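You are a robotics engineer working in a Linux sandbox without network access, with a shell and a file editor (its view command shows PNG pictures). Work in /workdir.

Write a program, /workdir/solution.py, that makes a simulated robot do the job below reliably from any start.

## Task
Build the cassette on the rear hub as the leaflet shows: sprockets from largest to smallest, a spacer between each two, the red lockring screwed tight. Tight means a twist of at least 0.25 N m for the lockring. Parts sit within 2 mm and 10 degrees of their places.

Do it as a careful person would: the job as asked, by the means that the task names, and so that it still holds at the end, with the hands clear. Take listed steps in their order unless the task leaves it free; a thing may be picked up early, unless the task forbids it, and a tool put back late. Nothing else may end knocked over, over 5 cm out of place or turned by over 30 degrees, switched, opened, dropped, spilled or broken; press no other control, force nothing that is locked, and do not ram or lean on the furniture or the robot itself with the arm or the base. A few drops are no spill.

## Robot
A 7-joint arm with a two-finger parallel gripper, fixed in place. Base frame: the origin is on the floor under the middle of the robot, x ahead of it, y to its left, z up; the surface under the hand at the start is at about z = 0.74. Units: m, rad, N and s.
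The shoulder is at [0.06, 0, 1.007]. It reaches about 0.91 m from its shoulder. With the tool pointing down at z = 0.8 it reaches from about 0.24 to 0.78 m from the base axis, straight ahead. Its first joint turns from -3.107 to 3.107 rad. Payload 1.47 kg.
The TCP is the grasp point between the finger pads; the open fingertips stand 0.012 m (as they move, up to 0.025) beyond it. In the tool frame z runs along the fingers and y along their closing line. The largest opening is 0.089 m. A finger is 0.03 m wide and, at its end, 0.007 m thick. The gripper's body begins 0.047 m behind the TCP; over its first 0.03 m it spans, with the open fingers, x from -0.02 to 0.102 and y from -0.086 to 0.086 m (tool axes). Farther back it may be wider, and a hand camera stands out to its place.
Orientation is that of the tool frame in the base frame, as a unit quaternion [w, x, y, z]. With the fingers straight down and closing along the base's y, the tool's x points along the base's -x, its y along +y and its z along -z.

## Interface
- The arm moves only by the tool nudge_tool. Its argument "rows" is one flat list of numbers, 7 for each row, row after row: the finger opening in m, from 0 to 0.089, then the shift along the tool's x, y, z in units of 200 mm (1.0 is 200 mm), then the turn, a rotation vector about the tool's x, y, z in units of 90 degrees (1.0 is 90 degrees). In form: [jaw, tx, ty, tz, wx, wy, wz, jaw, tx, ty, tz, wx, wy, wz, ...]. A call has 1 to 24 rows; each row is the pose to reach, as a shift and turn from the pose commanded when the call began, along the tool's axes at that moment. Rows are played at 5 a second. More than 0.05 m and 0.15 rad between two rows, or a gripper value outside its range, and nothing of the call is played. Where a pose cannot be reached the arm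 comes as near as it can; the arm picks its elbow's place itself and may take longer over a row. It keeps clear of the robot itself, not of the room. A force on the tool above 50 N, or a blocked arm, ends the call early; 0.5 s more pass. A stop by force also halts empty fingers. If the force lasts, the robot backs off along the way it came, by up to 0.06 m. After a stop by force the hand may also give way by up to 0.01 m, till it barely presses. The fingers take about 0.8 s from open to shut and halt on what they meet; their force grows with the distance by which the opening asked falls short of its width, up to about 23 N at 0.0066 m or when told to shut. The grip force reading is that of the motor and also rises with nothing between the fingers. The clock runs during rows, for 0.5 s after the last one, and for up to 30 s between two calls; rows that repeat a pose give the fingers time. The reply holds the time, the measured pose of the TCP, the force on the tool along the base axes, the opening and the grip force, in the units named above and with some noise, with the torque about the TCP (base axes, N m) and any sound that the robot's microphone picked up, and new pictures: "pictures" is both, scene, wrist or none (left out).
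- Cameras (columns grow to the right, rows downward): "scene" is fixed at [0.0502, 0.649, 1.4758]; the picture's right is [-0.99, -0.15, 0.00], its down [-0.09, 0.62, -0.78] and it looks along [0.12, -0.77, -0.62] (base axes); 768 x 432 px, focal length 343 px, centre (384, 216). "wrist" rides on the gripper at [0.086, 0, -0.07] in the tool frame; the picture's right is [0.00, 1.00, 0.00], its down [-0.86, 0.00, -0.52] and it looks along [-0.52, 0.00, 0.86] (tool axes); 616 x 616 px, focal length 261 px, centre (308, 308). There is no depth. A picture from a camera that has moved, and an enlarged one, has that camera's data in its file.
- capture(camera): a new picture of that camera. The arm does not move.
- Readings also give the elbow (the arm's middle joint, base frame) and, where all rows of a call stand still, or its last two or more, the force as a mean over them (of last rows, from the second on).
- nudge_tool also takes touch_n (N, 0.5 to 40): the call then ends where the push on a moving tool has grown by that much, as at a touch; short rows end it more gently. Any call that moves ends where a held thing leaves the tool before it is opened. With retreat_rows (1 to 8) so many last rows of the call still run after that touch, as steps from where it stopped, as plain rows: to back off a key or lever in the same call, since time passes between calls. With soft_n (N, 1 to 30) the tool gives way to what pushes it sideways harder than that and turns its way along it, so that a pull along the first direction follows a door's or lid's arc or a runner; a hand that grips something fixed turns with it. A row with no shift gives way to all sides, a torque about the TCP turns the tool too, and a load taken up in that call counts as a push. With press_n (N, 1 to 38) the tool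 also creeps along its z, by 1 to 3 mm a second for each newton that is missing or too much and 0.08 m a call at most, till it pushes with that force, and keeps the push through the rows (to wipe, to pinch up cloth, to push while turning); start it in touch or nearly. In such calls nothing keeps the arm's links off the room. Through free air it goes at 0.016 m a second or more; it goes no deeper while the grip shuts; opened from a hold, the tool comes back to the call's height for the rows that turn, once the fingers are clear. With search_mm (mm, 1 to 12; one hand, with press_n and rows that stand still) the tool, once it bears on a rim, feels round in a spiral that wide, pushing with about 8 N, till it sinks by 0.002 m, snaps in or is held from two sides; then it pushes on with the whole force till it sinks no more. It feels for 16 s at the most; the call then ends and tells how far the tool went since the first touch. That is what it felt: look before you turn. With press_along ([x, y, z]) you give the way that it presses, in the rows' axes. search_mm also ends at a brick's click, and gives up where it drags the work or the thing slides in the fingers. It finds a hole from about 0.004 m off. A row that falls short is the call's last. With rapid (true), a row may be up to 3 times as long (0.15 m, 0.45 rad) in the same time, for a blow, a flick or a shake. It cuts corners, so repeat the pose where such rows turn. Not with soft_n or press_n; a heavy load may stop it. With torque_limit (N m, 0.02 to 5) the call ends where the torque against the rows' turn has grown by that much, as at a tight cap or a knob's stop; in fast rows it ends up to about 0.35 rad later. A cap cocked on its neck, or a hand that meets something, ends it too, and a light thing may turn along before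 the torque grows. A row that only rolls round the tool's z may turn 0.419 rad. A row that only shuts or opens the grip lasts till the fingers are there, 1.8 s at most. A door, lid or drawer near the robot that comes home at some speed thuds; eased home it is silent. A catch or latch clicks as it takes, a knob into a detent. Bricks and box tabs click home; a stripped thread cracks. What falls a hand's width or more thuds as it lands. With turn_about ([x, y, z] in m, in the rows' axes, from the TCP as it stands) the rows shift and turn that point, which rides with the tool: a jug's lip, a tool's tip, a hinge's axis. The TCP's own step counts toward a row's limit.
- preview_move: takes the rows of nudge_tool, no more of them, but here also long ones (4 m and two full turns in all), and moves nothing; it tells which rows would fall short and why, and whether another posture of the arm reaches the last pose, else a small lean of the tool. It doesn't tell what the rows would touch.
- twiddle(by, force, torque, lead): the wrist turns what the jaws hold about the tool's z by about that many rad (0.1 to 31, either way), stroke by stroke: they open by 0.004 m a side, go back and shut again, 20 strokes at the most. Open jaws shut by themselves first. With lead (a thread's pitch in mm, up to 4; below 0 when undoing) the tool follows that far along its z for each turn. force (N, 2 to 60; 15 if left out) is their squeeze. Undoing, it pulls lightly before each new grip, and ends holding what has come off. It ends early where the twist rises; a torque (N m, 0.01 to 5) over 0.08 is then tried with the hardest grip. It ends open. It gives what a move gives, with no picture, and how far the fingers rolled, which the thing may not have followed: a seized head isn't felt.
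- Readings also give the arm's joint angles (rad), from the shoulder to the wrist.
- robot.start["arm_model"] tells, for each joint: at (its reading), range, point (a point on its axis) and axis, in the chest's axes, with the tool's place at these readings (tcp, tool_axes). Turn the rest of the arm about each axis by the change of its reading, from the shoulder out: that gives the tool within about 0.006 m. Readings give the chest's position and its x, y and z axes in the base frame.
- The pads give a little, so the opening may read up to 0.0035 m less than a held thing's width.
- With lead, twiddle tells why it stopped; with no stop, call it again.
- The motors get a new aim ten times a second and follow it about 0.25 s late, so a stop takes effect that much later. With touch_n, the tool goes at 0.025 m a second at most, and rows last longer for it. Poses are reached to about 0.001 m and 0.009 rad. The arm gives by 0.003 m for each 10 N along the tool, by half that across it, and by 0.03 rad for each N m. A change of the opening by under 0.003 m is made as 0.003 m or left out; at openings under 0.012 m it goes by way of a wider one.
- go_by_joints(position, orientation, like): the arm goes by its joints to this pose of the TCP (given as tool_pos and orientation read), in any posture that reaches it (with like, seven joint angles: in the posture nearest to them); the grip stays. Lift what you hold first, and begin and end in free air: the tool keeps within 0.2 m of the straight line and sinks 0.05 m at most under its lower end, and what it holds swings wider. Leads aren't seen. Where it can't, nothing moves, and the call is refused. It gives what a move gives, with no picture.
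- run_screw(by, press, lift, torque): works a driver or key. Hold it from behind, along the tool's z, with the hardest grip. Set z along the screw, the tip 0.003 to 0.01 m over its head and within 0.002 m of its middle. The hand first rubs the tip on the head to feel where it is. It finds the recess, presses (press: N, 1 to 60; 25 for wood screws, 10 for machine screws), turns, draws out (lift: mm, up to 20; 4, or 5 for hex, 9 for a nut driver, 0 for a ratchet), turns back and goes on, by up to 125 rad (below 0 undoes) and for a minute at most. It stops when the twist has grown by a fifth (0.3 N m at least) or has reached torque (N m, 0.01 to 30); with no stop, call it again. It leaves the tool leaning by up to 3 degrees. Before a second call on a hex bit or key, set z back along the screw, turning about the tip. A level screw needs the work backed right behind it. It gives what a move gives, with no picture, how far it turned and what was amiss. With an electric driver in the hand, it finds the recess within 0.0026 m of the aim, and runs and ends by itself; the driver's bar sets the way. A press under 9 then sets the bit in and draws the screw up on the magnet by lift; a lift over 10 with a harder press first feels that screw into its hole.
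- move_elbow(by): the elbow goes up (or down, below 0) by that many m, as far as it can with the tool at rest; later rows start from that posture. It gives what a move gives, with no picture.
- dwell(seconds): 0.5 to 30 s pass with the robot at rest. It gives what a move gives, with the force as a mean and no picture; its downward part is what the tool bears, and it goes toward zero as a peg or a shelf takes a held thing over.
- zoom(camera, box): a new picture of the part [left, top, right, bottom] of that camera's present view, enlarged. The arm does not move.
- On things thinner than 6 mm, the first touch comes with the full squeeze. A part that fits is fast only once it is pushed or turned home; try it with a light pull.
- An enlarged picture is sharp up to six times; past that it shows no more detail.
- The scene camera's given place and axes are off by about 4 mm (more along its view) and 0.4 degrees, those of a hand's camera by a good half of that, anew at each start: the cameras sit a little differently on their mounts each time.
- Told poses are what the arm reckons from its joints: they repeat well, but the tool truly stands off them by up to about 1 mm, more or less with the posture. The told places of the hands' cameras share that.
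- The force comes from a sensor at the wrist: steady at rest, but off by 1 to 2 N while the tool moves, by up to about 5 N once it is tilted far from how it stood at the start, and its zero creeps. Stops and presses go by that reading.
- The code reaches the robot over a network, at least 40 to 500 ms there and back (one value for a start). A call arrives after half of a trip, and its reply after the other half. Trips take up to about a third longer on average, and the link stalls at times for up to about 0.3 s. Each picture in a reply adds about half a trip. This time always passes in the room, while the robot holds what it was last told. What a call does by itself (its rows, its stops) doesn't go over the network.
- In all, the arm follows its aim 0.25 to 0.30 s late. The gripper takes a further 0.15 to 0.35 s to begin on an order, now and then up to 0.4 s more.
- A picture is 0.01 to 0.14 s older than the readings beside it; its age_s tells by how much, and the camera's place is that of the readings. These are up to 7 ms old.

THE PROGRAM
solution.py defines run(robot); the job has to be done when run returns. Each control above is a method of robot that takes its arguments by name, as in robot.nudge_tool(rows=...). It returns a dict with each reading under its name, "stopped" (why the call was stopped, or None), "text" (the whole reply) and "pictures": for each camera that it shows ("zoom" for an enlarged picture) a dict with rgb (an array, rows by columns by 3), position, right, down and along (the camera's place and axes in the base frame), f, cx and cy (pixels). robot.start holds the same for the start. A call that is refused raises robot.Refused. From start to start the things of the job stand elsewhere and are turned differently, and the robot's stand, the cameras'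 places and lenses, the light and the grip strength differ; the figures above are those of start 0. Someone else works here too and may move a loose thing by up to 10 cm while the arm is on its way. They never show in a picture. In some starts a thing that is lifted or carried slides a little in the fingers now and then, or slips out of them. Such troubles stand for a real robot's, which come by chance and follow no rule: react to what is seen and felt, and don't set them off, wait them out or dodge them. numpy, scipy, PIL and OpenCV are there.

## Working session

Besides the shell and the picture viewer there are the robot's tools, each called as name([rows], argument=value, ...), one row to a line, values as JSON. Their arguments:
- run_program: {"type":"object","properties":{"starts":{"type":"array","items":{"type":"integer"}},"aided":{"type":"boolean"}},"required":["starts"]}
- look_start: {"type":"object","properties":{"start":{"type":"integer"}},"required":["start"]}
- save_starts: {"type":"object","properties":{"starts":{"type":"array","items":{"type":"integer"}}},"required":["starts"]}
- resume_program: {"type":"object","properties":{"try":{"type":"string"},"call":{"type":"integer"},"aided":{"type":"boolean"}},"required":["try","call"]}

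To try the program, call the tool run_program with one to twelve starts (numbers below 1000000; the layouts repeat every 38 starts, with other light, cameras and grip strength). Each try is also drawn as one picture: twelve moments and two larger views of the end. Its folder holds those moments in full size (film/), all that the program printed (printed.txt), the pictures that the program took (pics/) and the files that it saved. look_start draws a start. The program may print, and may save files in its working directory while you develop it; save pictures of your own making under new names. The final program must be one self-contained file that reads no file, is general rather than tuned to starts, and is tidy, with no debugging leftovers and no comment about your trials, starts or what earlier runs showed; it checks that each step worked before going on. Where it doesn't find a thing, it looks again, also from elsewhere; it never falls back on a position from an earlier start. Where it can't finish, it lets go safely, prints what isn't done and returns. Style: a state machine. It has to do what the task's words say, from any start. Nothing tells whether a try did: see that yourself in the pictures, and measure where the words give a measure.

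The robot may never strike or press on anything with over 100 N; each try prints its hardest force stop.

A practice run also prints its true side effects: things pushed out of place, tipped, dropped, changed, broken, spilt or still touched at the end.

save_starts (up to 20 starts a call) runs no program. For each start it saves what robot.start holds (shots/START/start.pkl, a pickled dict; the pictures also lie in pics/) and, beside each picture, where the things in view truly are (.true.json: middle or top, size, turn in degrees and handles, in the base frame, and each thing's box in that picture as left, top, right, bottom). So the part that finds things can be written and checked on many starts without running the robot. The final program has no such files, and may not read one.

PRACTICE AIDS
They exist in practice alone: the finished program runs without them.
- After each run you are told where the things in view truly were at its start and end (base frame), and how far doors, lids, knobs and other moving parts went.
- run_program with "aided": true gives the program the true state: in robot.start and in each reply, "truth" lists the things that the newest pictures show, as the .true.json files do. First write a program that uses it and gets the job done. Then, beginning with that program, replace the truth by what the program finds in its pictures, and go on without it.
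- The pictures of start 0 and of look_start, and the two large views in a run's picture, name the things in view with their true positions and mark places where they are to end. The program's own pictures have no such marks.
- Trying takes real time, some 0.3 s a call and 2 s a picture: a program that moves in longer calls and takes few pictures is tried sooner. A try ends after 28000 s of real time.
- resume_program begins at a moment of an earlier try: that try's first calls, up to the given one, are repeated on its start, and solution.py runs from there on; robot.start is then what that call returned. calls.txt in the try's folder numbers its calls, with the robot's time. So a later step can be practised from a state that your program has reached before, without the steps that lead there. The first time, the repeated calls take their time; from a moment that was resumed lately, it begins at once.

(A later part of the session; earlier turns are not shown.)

run_program(starts=[1,8,14,16,21,22,30,13], aided=true)

```text
start 1: the program crashed; ended at 16 s after 9 calls; force stops 0; side effects: none; picture: runs/010_start1/film.png
truly, at the start (base frame, m): twenty-eight tooth sprocket middle [0.618, 0.169, 0.806], turned -77.0 degrees; sprocket spacer middle [0.538, -0.15, 0.759], turned -113.0 degrees; twenty-four tooth sprocket middle [0.589, 0.291, 0.798], turned -77.0 degrees; sprocket spacer middle [0.508, -0.219, 0.759], turned -113.0 degrees; twenty-one tooth sprocket middle [0.541, 0.279, 0.793], turned -77.0 degrees; sprocket spacer middle [0.478, -0.288, 0.759], turned -113.0 degrees; eighteen tooth sprocket middle [0.57, 0.158, 0.787], turned -77.0 degrees; sprocket spacer middle [0.608, -0.18, 0.759], turned -113.0 degrees; sixteen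 tooth sprocket middle [0.523, 0.147, 0.783], turned -77.0 degrees; sprocket spacer middle [0.578, -0.249, 0.759], turned -113.0 degrees; fourteen tooth sprocket middle [0.494, 0.268, 0.779], turned -77.0 degrees; lockring middle [0.548, -0.318, 0.761], turned -113.0 degrees
truly, at the end (base frame, m): twenty-eight tooth sprocket middle [0.618, 0.169, 0.806], turned -77.0 degrees; sprocket spacer middle [0.538, -0.15, 0.759], turned -113.0 degrees; twenty-four tooth sprocket middle [0.589, 0.291, 0.798], turned -77.0 degrees; sprocket spacer middle [0.508, -0.219, 0.759], turned -113.0 degrees; twenty-one tooth sprocket middle [0.541, 0.279, 0.793], turned -77.0 degrees; sprocket spacer middle [0.478, -0.288, 0.759], turned -113.0 degrees; eighteen tooth sprocket middle [0.57, 0.158, 0.787], turned -77.0 degrees; sprocket spacer middle [0.608, -0.18, 0.759], turned -113.0 degrees; sixteen tooth sprocket middle [0.523, 0.147, 0.783], turned -77.0 degrees; sprocket spacer middle [0.578, -0.249, 0.759], turned -113.0 degrees; fourteen tooth sprocket middle [0.494, 0.268, 0.779], turned -77.0 degrees; lockring middle [0.548, -0.318, 0.761], turned -113.0 degrees; leaflet middle [0.849, -0.055, 0.873], turned -74.0 degrees; spacer board middle [0.543, -0.234, 0.748], turned -113.0 degrees; sprocket rack middle [0.558, 0.217, 0.751], turned -77.0 degrees
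[array([ 0.5969, -0.0522,  0.75  ]), array([ 0.5929, -0.0242,  0.75  ]), array([ 0.5516, -0.3252,  0.75  ])]
(array([ 0.6109, -0.0502,  0.8535]), 18)
(array([ 0.611 , -0.0519,  0.8535]), 12) [-0.077  0.051  0.105  1.941 -0.005  1.152  1.695]
(array([ 0.6097, -0.0506,  0.8535]), 10) [-0.136 -0.044  0.042  2.337 -0.168  0.333  0.934]
Traceback (most recent call last):
  File "solution.py", line 426, in run
    try: go(robot)
         ~~^^^^^^^
  File "solution.py", line 439, in go
    arm.eye_to(at_height(g+off,EYE_Z),side,lean*DEG); v=keep(arm.zoom(g+UP*0.01,0.085),'hub',g=g); f=find_holes(v,g,0.008); print(f and (f[0],len(f[1])),arm.joints)
    ~~~~~~~~~~^^^^^^^^^^^^^^^^^^^^^^^^^^^^^^^^^^^^^^
  File "solution.py", line 401, in eye_to
    position, tool = self.hand_down(eye, side, lean, CAMERA_AT)
                     ~~~~~~~~~~~~~~^^^^^^^^^^^^^^^^^^^^^^^^^^^^
  File "solution.py", line 398, in hand_down
    raise Trouble("a place is out of reach")
<run_path>.Trouble: a place is out of reach

start 8: the program crashed; ended at 14 s after 9 calls; force stops 0; side effects: none; picture: runs/010_start8/film.png
truly, at the start (base frame, m): twenty-eight tooth sprocket middle [0.522, -0.105, 0.806], turned -120.0 degrees; sprocket spacer middle [0.578, -0.306, 0.759], turned -116.0 degrees; twenty-four tooth sprocket middle [0.584, 0.004, 0.798], turned -120.0 degrees; sprocket spacer middle [0.545, -0.374, 0.759], turned -116.0 degrees; twenty-one tooth sprocket middle [0.541, 0.028, 0.793], turned -120.0 degrees; sprocket spacer middle [0.513, -0.442, 0.759], turned -116.0 degrees; eighteen tooth sprocket middle [0.48, -0.081, 0.787], turned -120.0 degrees; sprocket spacer middle [0.646, -0.339, 0.759], turned -116.0 degrees; sixteen tooth sprocket middle [0.437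, -0.057, 0.783], turned -119.0 degrees; sprocket spacer middle [0.614, -0.407, 0.759], turned -116.0 degrees; fourteen tooth sprocket middle [0.499, 0.052, 0.779], turned -119.0 degrees; lockring middle [0.582, -0.475, 0.761], turned -116.0 degrees
truly, at the end (base frame, m): twenty-eight tooth sprocket middle [0.522, -0.105, 0.806], turned -120.0 degrees; sprocket spacer middle [0.578, -0.306, 0.759], turned -116.0 degrees; twenty-four tooth sprocket middle [0.584, 0.004, 0.798], turned -120.0 degrees; sprocket spacer middle [0.545, -0.374, 0.759], turned -116.0 degrees; twenty-one tooth sprocket middle [0.541, 0.028, 0.793], turned -120.0 degrees; sprocket spacer middle [0.513, -0.442, 0.759], turned -116.0 degrees; eighteen tooth sprocket middle [0.48, -0.081, 0.787], turned -120.0 degrees; sprocket spacer middle [0.646, -0.339, 0.759], turned -116.0 degrees; sixteen tooth sprocket middle [0.437, -0.057, 0.783], turned -119.0 degrees; sprocket spacer middle [0.614, -0.407, 0.759], turned -116.0 degrees; fourteen tooth sprocket middle [0.499, 0.052, 0.779], turned -119.0 degrees; lockring middle [0.582, -0.475, 0.761], turned -116.0 degrees; sprocket rack middle [0.51, -0.029, 0.751], turned -119.0 degrees; leaflet middle [0.852, -0.196, 0.873], turned -81.0 degrees; spacer board middle [0.58, -0.391, 0.748], turned -116.0 degrees
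[array([ 0.5924, -0.1585,  0.75  ]), array([ 0.5915, -0.1824,  0.75  ]), array([ 0.5864, -0.4764,  0.75  ])]
(array([ 0.6076, -0.1526,  0.8535]), 18)
(array([ 0.6073, -0.1479,  0.8535]), 12) [-0.26   0.103  0.106  1.88  -0.012  1.157  1.712]
(array([ 0.607 , -0.1516,  0.8535]), 10) [-0.332  0.005  0.058  2.281 -0.169  0.339  0.946]
Traceback (most recent call last):
  File "solution.py", line 426, in run
    try: go(robot)
         ~~^^^^^^^
  File "solution.py", line 439, in go
    arm.eye_to(at_height(g+off,EYE_Z),side,lean*DEG); v=keep(arm.zoom(g+UP*0.01,0.085),'hub',g=g); f=find_holes(v,g,0.008); print(f and (f[0],len(f[1])),arm.joints)
    ~~~~~~~~~~^^^^^^^^^^^^^^^^^^^^^^^^^^^^^^^^^^^^^^
  File "solution.py", line 401, in eye_to
    position, tool = self.hand_down(eye, side, lean, CAMERA_AT)
                     ~~~~~~~~~~~~~~^^^^^^^^^^^^^^^^^^^^^^^^^^^^
  File "solution.py", line 398, in hand_down
    raise Trouble("a place is out of reach")
<run_path>.Trouble: a place is out of reach

start 14: the program crashed; ended at 13 s after 9 calls; force stops 0; side effects: none; picture: runs/010_start14/film.png
truly, at the start (base frame, m): twenty-eight tooth sprocket middle [0.527, 0.427, 0.806], turned -105.0 degrees; sprocket spacer middle [0.53, 0.221, 0.759], turned -89.0 degrees; twenty-four tooth sprocket middle [0.559, 0.548, 0.798], turned -105.0 degrees; sprocket spacer middle [0.531, 0.146, 0.759], turned -89.0 degrees; twenty-one tooth sprocket middle [0.511, 0.56, 0.793], turned -105.0 degrees; sprocket spacer middle [0.531, 0.071, 0.759], turned -89.0 degrees; eighteen tooth sprocket middle [0.48, 0.439, 0.787], turned -105.0 degrees; sprocket spacer middle [0.606, 0.222, 0.759], turned -89.0 degrees; sixteen tooth sprocket middle [0.433, 0.452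, 0.783], turned -105.0 degrees; sprocket spacer middle [0.607, 0.147, 0.759], turned -89.0 degrees; fourteen tooth sprocket middle [0.465, 0.573, 0.779], turned -105.0 degrees; lockring middle [0.608, 0.072, 0.761], turned -89.0 degrees
truly, at the end (base frame, m): twenty-eight tooth sprocket middle [0.527, 0.427, 0.806], turned -105.0 degrees; sprocket spacer middle [0.53, 0.221, 0.759], turned -89.0 degrees; twenty-four tooth sprocket middle [0.559, 0.548, 0.798], turned -105.0 degrees; sprocket spacer middle [0.531, 0.146, 0.759], turned -89.0 degrees; twenty-one tooth sprocket middle [0.511, 0.56, 0.793], turned -105.0 degrees; sprocket spacer middle [0.531, 0.071, 0.759], turned -89.0 degrees; eighteen tooth sprocket middle [0.48, 0.439, 0.787], turned -105.0 degrees; sprocket spacer middle [0.606, 0.222, 0.759], turned -89.0 degrees; sixteen tooth sprocket middle [0.433, 0.452, 0.783], turned -105.0 degrees; sprocket spacer middle [0.607, 0.147, 0.759], turned -89.0 degrees; fourteen tooth sprocket middle [0.465, 0.573, 0.779], turned -105.0 degrees; lockring middle [0.608, 0.072, 0.761], turned -89.0 degrees; sprocket rack middle [0.497, 0.497, 0.751], turned -105.0 degrees; leaflet middle [0.849, 0.389, 0.873], turned -74.0 degrees; spacer board middle [0.569, 0.147, 0.748], turned -89.0 degrees
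[array([0.5991, 0.3791, 0.75  ]), array([0.596 , 0.3709, 0.75  ]), array([0.6137, 0.0681, 0.75  ])]
(array([0.6096, 0.3976, 0.8535]), 11)
(array([0.6064, 0.3992, 0.8535]), 11) [ 0.721  0.49  -0.002  1.342  0.002  1.309  1.676]
(array([0.6095, 0.3983, 0.8535]), 9) [ 0.625  0.34   0.003  1.843 -0.105  0.436  0.881]
Traceback (most recent call last):
  File "solution.py", line 426, in run
    try: go(robot)
         ~~^^^^^^^
  File "solution.py", line 439, in go
    arm.eye_to(at_height(g+off,EYE_Z),side,lean*DEG); v=keep(arm.zoom(g+UP*0.01,0.085),'hub',g=g); f=find_holes(v,g,0.008); print(f and (f[0],len(f[1])),arm.joints)
    ~~~~~~~~~~^^^^^^^^^^^^^^^^^^^^^^^^^^^^^^^^^^^^^^
  File "solution.py", line 401, in eye_to
    position, tool = self.hand_down(eye, side, lean, CAMERA_AT)
                     ~~~~~~~~~~~~~~^^^^^^^^^^^^^^^^^^^^^^^^^^^^
  File "solution.py", line 398, in hand_down
    raise Trouble("a place is out of reach")
<run_path>.Trouble: a place is out of reach

start 16: the program crashed; ended at 16 s after 9 calls; force stops 0; side effects: none; picture: runs/010_start16/film.png
truly, at the start (base frame, m): twenty-eight tooth sprocket middle [0.8, 0.073, 0.806], turned -64.0 degrees; sprocket spacer middle [0.607, -0.296, 0.759], turned -122.0 degrees; twenty-four tooth sprocket middle [0.745, 0.185, 0.798], turned -64.0 degrees; sprocket spacer middle [0.567, -0.36, 0.759], turned -122.0 degrees; twenty-one tooth sprocket middle [0.701, 0.163, 0.793], turned -64.0 degrees; sprocket spacer middle [0.527, -0.423, 0.759], turned -122.0 degrees; eighteen tooth sprocket middle [0.757, 0.051, 0.787], turned -64.0 degrees; sprocket spacer middle [0.671, -0.337, 0.759], turned -122.0 degrees; sixteen tooth sprocket middle [0.713, 0.03, 0.783], turned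 -63.0 degrees; sprocket spacer middle [0.632, -0.4, 0.759], turned -122.0 degrees; fourteen tooth sprocket middle [0.658, 0.142, 0.779], turned -63.0 degrees; lockring middle [0.592, -0.464, 0.761], turned -122.0 degrees
truly, at the end (base frame, m): twenty-eight tooth sprocket middle [0.8, 0.073, 0.806], turned -64.0 degrees; sprocket spacer middle [0.607, -0.296, 0.759], turned -122.0 degrees; twenty-four tooth sprocket middle [0.745, 0.185, 0.798], turned -64.0 degrees; sprocket spacer middle [0.567, -0.36, 0.759], turned -122.0 degrees; twenty-one tooth sprocket middle [0.701, 0.163, 0.793], turned -64.0 degrees; sprocket spacer middle [0.527, -0.423, 0.759], turned -122.0 degrees; eighteen tooth sprocket middle [0.757, 0.051, 0.787], turned -64.0 degrees; sprocket spacer middle [0.671, -0.337, 0.759], turned -122.0 degrees; sixteen tooth sprocket middle [0.713, 0.03, 0.783], turned -63.0 degrees; sprocket spacer middle [0.632, -0.4, 0.759], turned -122.0 degrees; fourteen tooth sprocket middle [0.658, 0.142, 0.779], turned -63.0 degrees; lockring middle [0.592, -0.464, 0.761], turned -122.0 degrees; leaflet middle [0.98, -0.135, 0.873], turned -93.0 degrees; spacer board middle [0.6, -0.38, 0.748], turned -122.0 degrees; sprocket rack middle [0.731, 0.106, 0.751], turned -63.0 degrees
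[array([ 0.696 , -0.1436,  0.75  ]), array([ 0.6955, -0.1243,  0.75  ]), array([ 0.6839, -0.1544,  0.75  ])]
(array([ 0.7094, -0.1497,  0.8535]), 18)
(array([ 0.7098, -0.1489,  0.8535]), 13) [-0.082  0.442 -0.066  1.419  0.026  1.283  1.646]
(array([ 0.7099, -0.1501,  0.8535]), 11) [-0.216  0.305 -0.009  1.89  -0.103  0.429  0.867]
Traceback (most recent call last):
  File "solution.py", line 426, in run
    try: go(robot)
         ~~^^^^^^^
  File "solution.py", line 439, in go
    arm.eye_to(at_height(g+off,EYE_Z),side,lean*DEG); v=keep(arm.zoom(g+UP*0.01,0.085),'hub',g=g); f=find_holes(v,g,0.008); print(f and (f[0],len(f[1])),arm.joints)
    ~~~~~~~~~~^^^^^^^^^^^^^^^^^^^^^^^^^^^^^^^^^^^^^^
  File "solution.py", line 401, in eye_to
    position, tool = self.hand_down(eye, side, lean, CAMERA_AT)
                     ~~~~~~~~~~~~~~^^^^^^^^^^^^^^^^^^^^^^^^^^^^
  File "solution.py", line 398, in hand_down
    raise Trouble("a place is out of reach")
<run_path>.Trouble: a place is out of reach

start 21: the program crashed; ended at 14 s after 9 calls; force stops 0; side effects: none; picture: runs/010_start21/film.png
truly, at the start (base frame, m): twenty-eight tooth sprocket middle [0.315, 0.596, 0.806], turned -11.0 degrees; sprocket spacer middle [0.49, 0.312, 0.759], turned -41.0 degrees; twenty-four tooth sprocket middle [0.192, 0.618, 0.798], turned -11.0 degrees; sprocket spacer middle [0.547, 0.263, 0.759], turned -41.0 degrees; twenty-one tooth sprocket middle [0.183, 0.569, 0.793], turned -11.0 degrees; sprocket spacer middle [0.604, 0.214, 0.759], turned -41.0 degrees; eighteen tooth sprocket middle [0.306, 0.547, 0.787], turned -11.0 degrees; sprocket spacer middle [0.54, 0.369, 0.759], turned -41.0 degrees; sixteen tooth sprocket middle [0.298, 0.5, 0.783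], turned -10.0 degrees; sprocket spacer middle [0.596, 0.32, 0.759], turned -41.0 degrees; fourteen tooth sprocket middle [0.175, 0.522, 0.779], turned -10.0 degrees; lockring middle [0.653, 0.272, 0.761], turned -41.0 degrees; spacer board middle [0.572, 0.292, 0.748], turned -41.0 degrees
truly, at the end (base frame, m): twenty-eight tooth sprocket middle [0.315, 0.596, 0.806], turned -11.0 degrees; sprocket spacer middle [0.49, 0.312, 0.759], turned -41.0 degrees; twenty-four tooth sprocket middle [0.192, 0.618, 0.798], turned -11.0 degrees; sprocket spacer middle [0.547, 0.263, 0.759], turned -41.0 degrees; twenty-one tooth sprocket middle [0.183, 0.569, 0.793], turned -11.0 degrees; eighteen tooth sprocket middle [0.306, 0.547, 0.787], turned -11.0 degrees; sprocket spacer middle [0.54, 0.369, 0.759], turned -41.0 degrees; sixteen tooth sprocket middle [0.298, 0.5, 0.783], turned -10.0 degrees; sprocket spacer middle [0.596, 0.32, 0.759], turned -41.0 degrees; fourteen tooth sprocket middle [0.175, 0.522, 0.779], turned -10.0 degrees; leaflet middle [0.649, 0.669, 0.873], turned -35.0 degrees; spacer board middle [0.572, 0.292, 0.748], turned -41.0 degrees; sprocket rack middle [0.247, 0.56, 0.751], turned -10.0 degrees
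[array([0.4894, 0.4904, 0.75  ]), array([0.4666, 0.5136, 0.75  ]), array([0.475, 0.486, 0.75 ])]
(array([0.5001, 0.5009, 0.8535]), 18)
(array([0.4996, 0.5031, 0.8535]), 13) [ 0.946  0.442 -0.003  1.415  0.002  1.283  1.663]
(array([0.4997, 0.5022, 0.8535]), 11) [ 0.843  0.305  0.007  1.89  -0.108  0.428  0.864]
Traceback (most recent call last):
  File "solution.py", line 426, in run
    try: go(robot)
         ~~^^^^^^^
  File "solution.py", line 439, in go
    arm.eye_to(at_height(g+off,EYE_Z),side,lean*DEG); v=keep(arm.zoom(g+UP*0.01,0.085),'hub',g=g); f=find_holes(v,g,0.008); print(f and (f[0],len(f[1])),arm.joints)
    ~~~~~~~~~~^^^^^^^^^^^^^^^^^^^^^^^^^^^^^^^^^^^^^^
  File "solution.py", line 401, in eye_to
    position, tool = self.hand_down(eye, side, lean, CAMERA_AT)
                     ~~~~~~~~~~~~~~^^^^^^^^^^^^^^^^^^^^^^^^^^^^
  File "solution.py", line 398, in hand_down
    raise Trouble("a place is out of reach")
<run_path>.Trouble: a place is out of reach

start 22: the program crashed; ended at 18 s after 9 calls; force stops 0; side effects: none; picture: runs/010_start22/film.png
truly, at the start (base frame, m): twenty-eight tooth sprocket middle [0.487, -0.457, 0.806], turned -108.0 degrees; sprocket spacer middle [0.15, -0.561, 0.759], turned -103.0 degrees; twenty-four tooth sprocket middle [0.524, -0.338, 0.798], turned -108.0 degrees; sprocket spacer middle [0.133, -0.635, 0.759], turned -103.0 degrees; twenty-one tooth sprocket middle [0.477, -0.323, 0.793], turned -108.0 degrees; sprocket spacer middle [0.116, -0.708, 0.759], turned -103.0 degrees; eighteen tooth sprocket middle [0.44, -0.442, 0.787], turned -108.0 degrees; sprocket spacer middle [0.224, -0.578, 0.759], turned -103.0 degrees; sixteen tooth sprocket middle [0.394, -0.428, 0.783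], turned -107.0 degrees; sprocket spacer middle [0.207, -0.651, 0.759], turned -103.0 degrees; fourteen tooth sprocket middle [0.431, -0.309, 0.779], turned -107.0 degrees; lockring middle [0.191, -0.725, 0.761], turned -103.0 degrees; sprocket rack middle [0.46, -0.386, 0.751], turned -107.0 degrees
truly, at the end (base frame, m): twenty-eight tooth sprocket middle [0.487, -0.457, 0.806], turned -108.0 degrees; sprocket spacer middle [0.15, -0.561, 0.759], turned -103.0 degrees; twenty-four tooth sprocket middle [0.524, -0.338, 0.798], turned -108.0 degrees; sprocket spacer middle [0.133, -0.635, 0.759], turned -103.0 degrees; twenty-one tooth sprocket middle [0.477, -0.323, 0.793], turned -108.0 degrees; sprocket spacer middle [0.116, -0.708, 0.759], turned -103.0 degrees; eighteen tooth sprocket middle [0.44, -0.442, 0.787], turned -108.0 degrees; sprocket spacer middle [0.224, -0.578, 0.759], turned -103.0 degrees; sixteen tooth sprocket middle [0.394, -0.428, 0.783], turned -107.0 degrees; sprocket spacer middle [0.207, -0.651, 0.759], turned -103.0 degrees; lockring middle [0.191, -0.725, 0.761], turned -103.0 degrees; spacer board middle [0.17, -0.643, 0.748], turned -103.0 degrees; sprocket rack middle [0.46, -0.386, 0.751], turned -107.0 degrees; leaflet middle [0.56, -0.76, 0.873], turned -145.0 degrees
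[array([ 0.3586, -0.5665,  0.75  ]), array([ 0.3647, -0.5488,  0.75  ]), array([ 0.338 , -0.5739,  0.75  ])]
(array([ 0.3649, -0.5766,  0.8535]), 18)
(array([ 0.3586, -0.5768,  0.8535]), 12) [-1.007  0.391  0.023  1.491 -0.009  1.264  1.67 ]
(array([ 0.3619, -0.5764,  0.8535]), 11) [-1.129  0.26   0.047  1.957 -0.148  0.407  0.904]
Traceback (most recent call last):
  File "solution.py", line 426, in run
    try: go(robot)
         ~~^^^^^^^
  File "solution.py", line 439, in go
    arm.eye_to(at_height(g+off,EYE_Z),side,lean*DEG); v=keep(arm.zoom(g+UP*0.01,0.085),'hub',g=g); f=find_holes(v,g,0.008); print(f and (f[0],len(f[1])),arm.joints)
    ~~~~~~~~~~^^^^^^^^^^^^^^^^^^^^^^^^^^^^^^^^^^^^^^
  File "solution.py", line 401, in eye_to
    position, tool = self.hand_down(eye, side, lean, CAMERA_AT)
                     ~~~~~~~~~~~~~~^^^^^^^^^^^^^^^^^^^^^^^^^^^^
  File "solution.py", line 398, in hand_down
    raise Trouble("a place is out of reach")
<run_path>.Trouble: a place is out of reach

start 30: the program crashed; ended at 14 s after 9 calls; force stops 0; side effects: none; picture: runs/010_start30/film.png
truly, at the start (base frame, m): twenty-eight tooth sprocket middle [0.565, 0.08, 0.806], turned -118.0 degrees; sprocket spacer middle [0.482, -0.083, 0.759], turned -64.0 degrees; twenty-four tooth sprocket middle [0.623, 0.191, 0.798], turned -118.0 degrees; sprocket spacer middle [0.515, -0.15, 0.759], turned -64.0 degrees; twenty-one tooth sprocket middle [0.579, 0.214, 0.793], turned -118.0 degrees; sprocket spacer middle [0.548, -0.218, 0.759], turned -64.0 degrees; eighteen tooth sprocket middle [0.521, 0.103, 0.787], turned -118.0 degrees; sprocket spacer middle [0.55, -0.05, 0.759], turned -64.0 degrees; sixteen tooth sprocket middle [0.479,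 0.126, 0.783], turned -118.0 degrees; sprocket spacer middle [0.583, -0.117, 0.759], turned -64.0 degrees; fourteen tooth sprocket middle [0.537, 0.236, 0.779], turned -118.0 degrees; lockring middle [0.616, -0.184, 0.761], turned -64.0 degrees
truly, at the end (base frame, m): twenty-eight tooth sprocket middle [0.565, 0.08, 0.806], turned -118.0 degrees; sprocket spacer middle [0.482, -0.083, 0.759], turned -64.0 degrees; twenty-four tooth sprocket middle [0.623, 0.191, 0.798], turned -118.0 degrees; sprocket spacer middle [0.515, -0.15, 0.759], turned -64.0 degrees; twenty-one tooth sprocket middle [0.579, 0.214, 0.793], turned -118.0 degrees; sprocket spacer middle [0.548, -0.218, 0.759], turned -64.0 degrees; eighteen tooth sprocket middle [0.521, 0.103, 0.787], turned -118.0 degrees; sprocket spacer middle [0.55, -0.05, 0.759], turned -64.0 degrees; sixteen tooth sprocket middle [0.479, 0.126, 0.783], turned -118.0 degrees; sprocket spacer middle [0.583, -0.117, 0.759], turned -64.0 degrees; fourteen tooth sprocket middle [0.537, 0.236, 0.779], turned -118.0 degrees; lockring middle [0.616, -0.184, 0.761], turned -64.0 degrees; spacer board middle [0.549, -0.134, 0.748], turned -64.0 degrees; leaflet middle [0.863, -0.105, 0.873], turned -90.0 degrees; sprocket rack middle [0.551, 0.155, 0.751], turned -118.0 degrees
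[array([ 0.6435, -0.0036,  0.75  ]), array([0.6455, 0.0289, 0.75  ]), array([ 0.6175, -0.1937,  0.75  ])]
(array([ 0.658 , -0.0033,  0.8535]), 18)
(array([0.6541, 0.0026, 0.8535]), 13) [ 0.112  0.199 -0.012  1.756  0.002  1.19   1.677]
(array([ 0.6552, -0.0021,  0.8535]), 11) [ 0.01   0.096 -0.017  2.171 -0.131  0.356  0.892]
Traceback (most recent call last):
  File "solution.py", line 426, in run
    try: go(robot)
         ~~^^^^^^^
  File "solution.py", line 439, in go
    arm.eye_to(at_height(g+off,EYE_Z),side,lean*DEG); v=keep(arm.zoom(g+UP*0.01,0.085),'hub',g=g); f=find_holes(v,g,0.008); print(f and (f[0],len(f[1])),arm.joints)
    ~~~~~~~~~~^^^^^^^^^^^^^^^^^^^^^^^^^^^^^^^^^^^^^^
  File "solution.py", line 401, in eye_to
    position, tool = self.hand_down(eye, side, lean, CAMERA_AT)
                     ~~~~~~~~~~~~~~^^^^^^^^^^^^^^^^^^^^^^^^^^^^
  File "solution.py", line 398, in hand_down
    raise Trouble("a place is out of reach")
<run_path>.Trouble: a place is out of reach

start 13: the program crashed; ended at 14 s after 9 calls; force stops 0; side effects: none; picture: runs/010_start13/film.png
truly, at the start (base frame, m): twenty-eight tooth sprocket middle [0.555, 0.014, 0.806], turned -119.0 degrees; sprocket spacer middle [0.556, -0.312, 0.759], turned -66.0 degrees; twenty-four tooth sprocket middle [0.616, 0.124, 0.798], turned -119.0 degrees; sprocket spacer middle [0.586, -0.381, 0.759], turned -66.0 degrees; twenty-one tooth sprocket middle [0.572, 0.148, 0.793], turned -119.0 degrees; sprocket spacer middle [0.616, -0.449, 0.759], turned -66.0 degrees; eighteen tooth sprocket middle [0.512, 0.038, 0.787], turned -119.0 degrees; sprocket spacer middle [0.625, -0.281, 0.759], turned -66.0 degrees; sixteen tooth sprocket middle [0.47, 0.061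, 0.783], turned -119.0 degrees; sprocket spacer middle [0.655, -0.35, 0.759], turned -66.0 degrees; fourteen tooth sprocket middle [0.53, 0.171, 0.779], turned -119.0 degrees; lockring middle [0.686, -0.419, 0.761], turned -66.0 degrees
truly, at the end (base frame, m): twenty-eight tooth sprocket middle [0.555, 0.014, 0.806], turned -119.0 degrees; sprocket spacer middle [0.556, -0.312, 0.759], turned -66.0 degrees; twenty-four tooth sprocket middle [0.616, 0.124, 0.798], turned -119.0 degrees; sprocket spacer middle [0.586, -0.381, 0.759], turned -66.0 degrees; twenty-one tooth sprocket middle [0.572, 0.148, 0.793], turned -119.0 degrees; sprocket spacer middle [0.616, -0.449, 0.759], turned -66.0 degrees; eighteen tooth sprocket middle [0.512, 0.038, 0.787], turned -119.0 degrees; sprocket spacer middle [0.625, -0.281, 0.759], turned -66.0 degrees; sixteen tooth sprocket middle [0.47, 0.061, 0.783], turned -119.0 degrees; sprocket spacer middle [0.655, -0.35, 0.759], turned -66.0 degrees; fourteen tooth sprocket middle [0.53, 0.171, 0.779], turned -119.0 degrees; lockring middle [0.686, -0.419, 0.761], turned -66.0 degrees; sprocket rack middle [0.543, 0.09, 0.751], turned -119.0 degrees; leaflet middle [0.891, -0.106, 0.873], turned -103.0 degrees; spacer board middle [0.621, -0.365, 0.748], turned -66.0 degrees
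[array([ 0.5979, -0.1062,  0.75  ]), array([ 0.5993, -0.1288,  0.75  ]), array([ 0.5854, -0.0985,  0.75  ])]
(array([ 0.6124, -0.099 ,  0.8535]), 18)
(array([ 0.6106, -0.1016,  0.8535]), 12) [-0.173  0.077  0.115  1.913 -0.009  1.148  1.71 ]
(array([ 0.6134, -0.1011,  0.8535]), 11) [-0.237 -0.017  0.058  2.309 -0.159  0.335  0.934]
Traceback (most recent call last):
  File "solution.py", line 426, in run
    try: go(robot)
         ~~^^^^^^^
  File "solution.py", line 439, in go
    arm.eye_to(at_height(g+off,EYE_Z),side,lean*DEG); v=keep(arm.zoom(g+UP*0.01,0.085),'hub',g=g); f=find_holes(v,g,0.008); print(f and (f[0],len(f[1])),arm.joints)
    ~~~~~~~~~~^^^^^^^^^^^^^^^^^^^^^^^^^^^^^^^^^^^^^^
  File "solution.py", line 401, in eye_to
    position, tool = self.hand_down(eye, side, lean, CAMERA_AT)
                     ~~~~~~~~~~~~~~^^^^^^^^^^^^^^^^^^^^^^^^^^^^
  File "solution.py", line 398, in hand_down
    raise Trouble("a place is out of reach")
<run_path>.Trouble: a place is out of reach
```

```bash
cd /workdir && ls && wc -l src/*.py exp.py
```

```text
dev2.py
dev_base.py
exp.py
geo.py
hubfit0.py
hubfit1.py
kin.py
kin_body.py
mont.py
pics
runs
shots
solution.py
src
start0
t2.py
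t3.py
t4.py
t_col.py
v
   90 src/a_head.py
  110 src/b_view.py
   73 src/c1_hub.py
  145 src/d_arm.py
    6 src/dev.py
   29 exp.py
  453 total
```

```bash
cd /workdir && cat src/a_head.py src/b_view.py
```

```text
"""Builds a bicycle cassette on an upright rear hub.

Sprockets are pinched by their faces out of the rack, turned level (number up)
and lowered onto the splines by feel. Spacers and the lockring are taken by
their rims from above. Each part is pressed home and its height is checked
before the next one is fetched. Units: m, rad, N.
"""
import cv2
import numpy as np
from scipy.ndimage import map_coordinates
from scipy.optimize import least_squares, minimize
from scipy.spatial.transform import Rotation

UP = np.array([0.0, 0.0, 1.0])
DEG = np.pi / 180
TABLE_Z = 0.74
TRAVEL_Z = 0.975            # height of the TCP at which the fingers clear everything
EYE_Z = 1.05                # height of the hand camera for close looks

# The hub; heights are counted from the top of its upper flange.
FLANGE_Z = TABLE_Z + 0.1135
HOLE_COUNT, HOLE_CIRCLE = 18, 0.025
SPLINE_PITCH, SPLINE_RADIUS, SPLINE_HALF = 40 * DEG, 0.0173, 6.7 * DEG
SEAT, SPLINE_TOP, THREAD_TOP, AXLE_TOP = 0.005, 0.034, 0.039, 0.052

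# The parts.
SPROCKET_THICK, SPACER_THICK, LOCKRING_THICK = 0.0018, 0.0037, 0.009
RING_OUTER, SPACER_INNER, LOCKRING_INNER = 0.021, 0.0177, 0.0165
CHAIN_PITCH = 0.0127
TEETH = (28, 24, 21, 18, 16, 14)

# The rack: for each sprocket its middle (right, away, up) and its lean.
RACK_SIZE, BOARD_SIZE = (0.25, 0.15), (0.23, 0.14)
RACK_SLOTS = {28: (0.0625, 0.049, 0.066, 3), 24: (-0.0625, 0.049, 0.058, 3),
              21: (-0.0625, -0.001, 0.053, 2), 18: (0.0625, 0.0, 0.047, 2),
              16: (0.0625, -0.0485, 0.043, 0), 14: (-0.0625, -0.049, 0.039, 0)}
RAIL_Z = TABLE_Z + 0.017


# ---------------------------------------------------------------- geometry

def unit(v):
    v = np.asarray(v, float)
    return v / np.linalg.norm(v)


def heading(angle):
    return np.array([np.cos(angle), np.sin(angle), 0.0])


def bearing(v):
    return float(np.arctan2(v[1], v[0]))


def turn(rotvec):
    return cv2.Rodrigues(np.asarray(rotvec, float))[0]


def turn_of(matrix):
    return Rotation.from_matrix(matrix).as_rotvec()


def axes(z, x):
    """The frame with this z axis whose x axis is nearest to x."""
    z = unit(z)
    x = unit(x - z * (z @ x))
    return np.column_stack([x, np.cross(z, x), z])


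def at_height(point, z):
    return np.array([point[0], point[1], z])


def wrap(angle, period=2 * np.pi):
    return (angle + period / 2) % period - period / 2


def pitch_radius(teeth):
    return CHAIN_PITCH / (2 * np.sin(np.pi / teeth))


def fingertip(opening):
    """How far the fingertips stand beyond the TCP; they swing on 55 mm links."""
    return np.sqrt(0.055 ** 2 - (opening / 2 - 0.009) ** 2) - 0.030


class Trouble(Exception):
    """A step did not work out."""


# ---------------------------------------------------------------- pictures

class View:
    """A picture with its camera; mount is a correction (shift, turn) in the camera's axes."""

    def __init__(self, picture, mount=np.zeros(6)):
        self.picture = picture
        self.rgb = picture["rgb"].astype(np.float32)
        self.focal = picture["f"]
        self.centre = np.array([picture["cx"], picture["cy"]])
        self.set_mount(mount)

    def set_mount(self, mount):
        told = np.column_stack([self.picture[k] for k in ("right", "down", "along")])
        self.eye = self.picture["position"] + told @ mount[:3]
        self.axes = told @ turn(mount[3:])

    def pixel(self, points):
        local = (points - self.eye) @ self.axes
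        return self.centre + self.focal * local[..., :2] / np.maximum(local[..., 2:], 1e-3)

    def on_level(self, pixels, z):
        """Where the rays through these pixels meet the height z."""
        rays = np.c_[(pixels - self.centre) / self.focal, np.ones(len(pixels))] @ self.axes.T
        return self.eye + rays * ((z - self.eye[2]) / rays[:, 2:])

    def sample(self, image, points):
        pixels = self.pixel(points) - 0.5
        return map_coordinates(image, [pixels[..., 1], pixels[..., 0]], order=1, mode="nearest")

    def warp(self, points):
        pixels = (self.pixel(points) - 0.5).astype(np.float32)
        return cv2.remap(self.rgb, pixels[..., 0], pixels[..., 1], cv2.INTER_LINEAR)


class Plan:
    """What a view shows of a level plane, as seen from straight above."""

    def __init__(self, view, middle, half, step):
        self.step = step
        line = np.arange(-round(half / step), round(half / step) + 1) * step
        self.points = middle + np.stack(np.broadcast_arrays(line[None], line[:, None], 0.0), -1)
        self.rgb = view.warp(self.points)
        self.seen = self.rgb.sum(-1) > 0
        red, green, blue = np.log(self.rgb + 6).transpose(2, 0, 1)
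        self.light = np.log(self.rgb.mean(-1) + 6)
        self.redness = red - green
        self.red = ramp(red - green, 0.55, 0.8)
        self.wood = ramp(red - blue, 0.25, 0.45) * (1 - self.red)
        self.table = ramp(blue - red, 0.03, 0.13)

    def offsets(self, reach):
        """The x and y of the cells of a kernel of that reach."""
        line = np.arange(-int(reach / self.step) - 1, int(reach / self.step) + 2) * self.step
        return np.meshgrid(line, line)

    def point(self, column, row):
        return self.points[0, 0] + np.array([column, row, 0.0]) * self.step


def ramp(values, low, high):
    return np.clip((values - low) / (high - low), 0, 1).astype(np.float32)


def mean_under(image, kernel):
    kernel = kernel.astype(np.float32)
    return cv2.filter2D(image, -1, kernel / kernel.sum(), borderType=cv2.BORDER_CONSTANT)


def peaks(score, apart, count):
    """The highest separate peaks as (value, column, row)."""
    score, found = score.copy(), []
    for _ in range(count):
        _, value, _, (column, row) = cv2.minMaxLoc(score)
        found.append((value, column, row))
        cv2.circle(score, (column, row), int(apart), -1e6, -1)
    return found


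def find_trays(view, middle, half, size=BOARD_SIZE):
    """Wooden rectangles on the table as (middle, direction of the long side), best first."""
    plan = Plan(view, at_height(middle, TABLE_Z + 0.01), half, 0.004)
    x, y = plan.offsets(0.17)
    inside, around = plan.wood - plan.table, plan.table - plan.wood
    yaws = np.arange(0, 180, 3) * DEG
    scores = []
    for yaw in yaws:
        out = np.maximum(abs(x * np.cos(yaw) + y * np.sin(yaw)) - size[0] / 2,
                         abs(y * np.cos(yaw) - x * np.sin(yaw)) - size[1] / 2)
        scores.append(np.minimum(mean_under(inside, out < 0),
                                 mean_under(around, (out > 0) & (out < 0.02)) + 0.3))
    scores = np.array(scores)
    return [(plan.point(column, row), yaws[scores[:, row, column].argmax()])
            for value, column, row in peaks(scores.max(0), 0.14 / plan.step, 2) if value > 0.4]


def find_red_feet(view, middle, half):
    """Red patches on the table that could be the hub's foot, the likeliest first."""
    plan = Plan(view, at_height(middle, TABLE_Z + 0.01), half, 0.002)
    radius = np.hypot(*plan.offsets(0.08))
    score = mean_under(plan.red, radius < 0.06) * mean_under(plan.table, abs(radius - 0.07) < 0.01)
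    feet = []
    for value, column, row in peaks(score, 0.08 / plan.step, 3):
        near = np.linalg.norm(plan.points - plan.point(column, row), axis=-1) < 0.075
        patch = plan.points[near & (plan.red > 0.5)]
        if value > 0.01 and len(patch):
            feet.append(patch.mean(0))
    return feet
```

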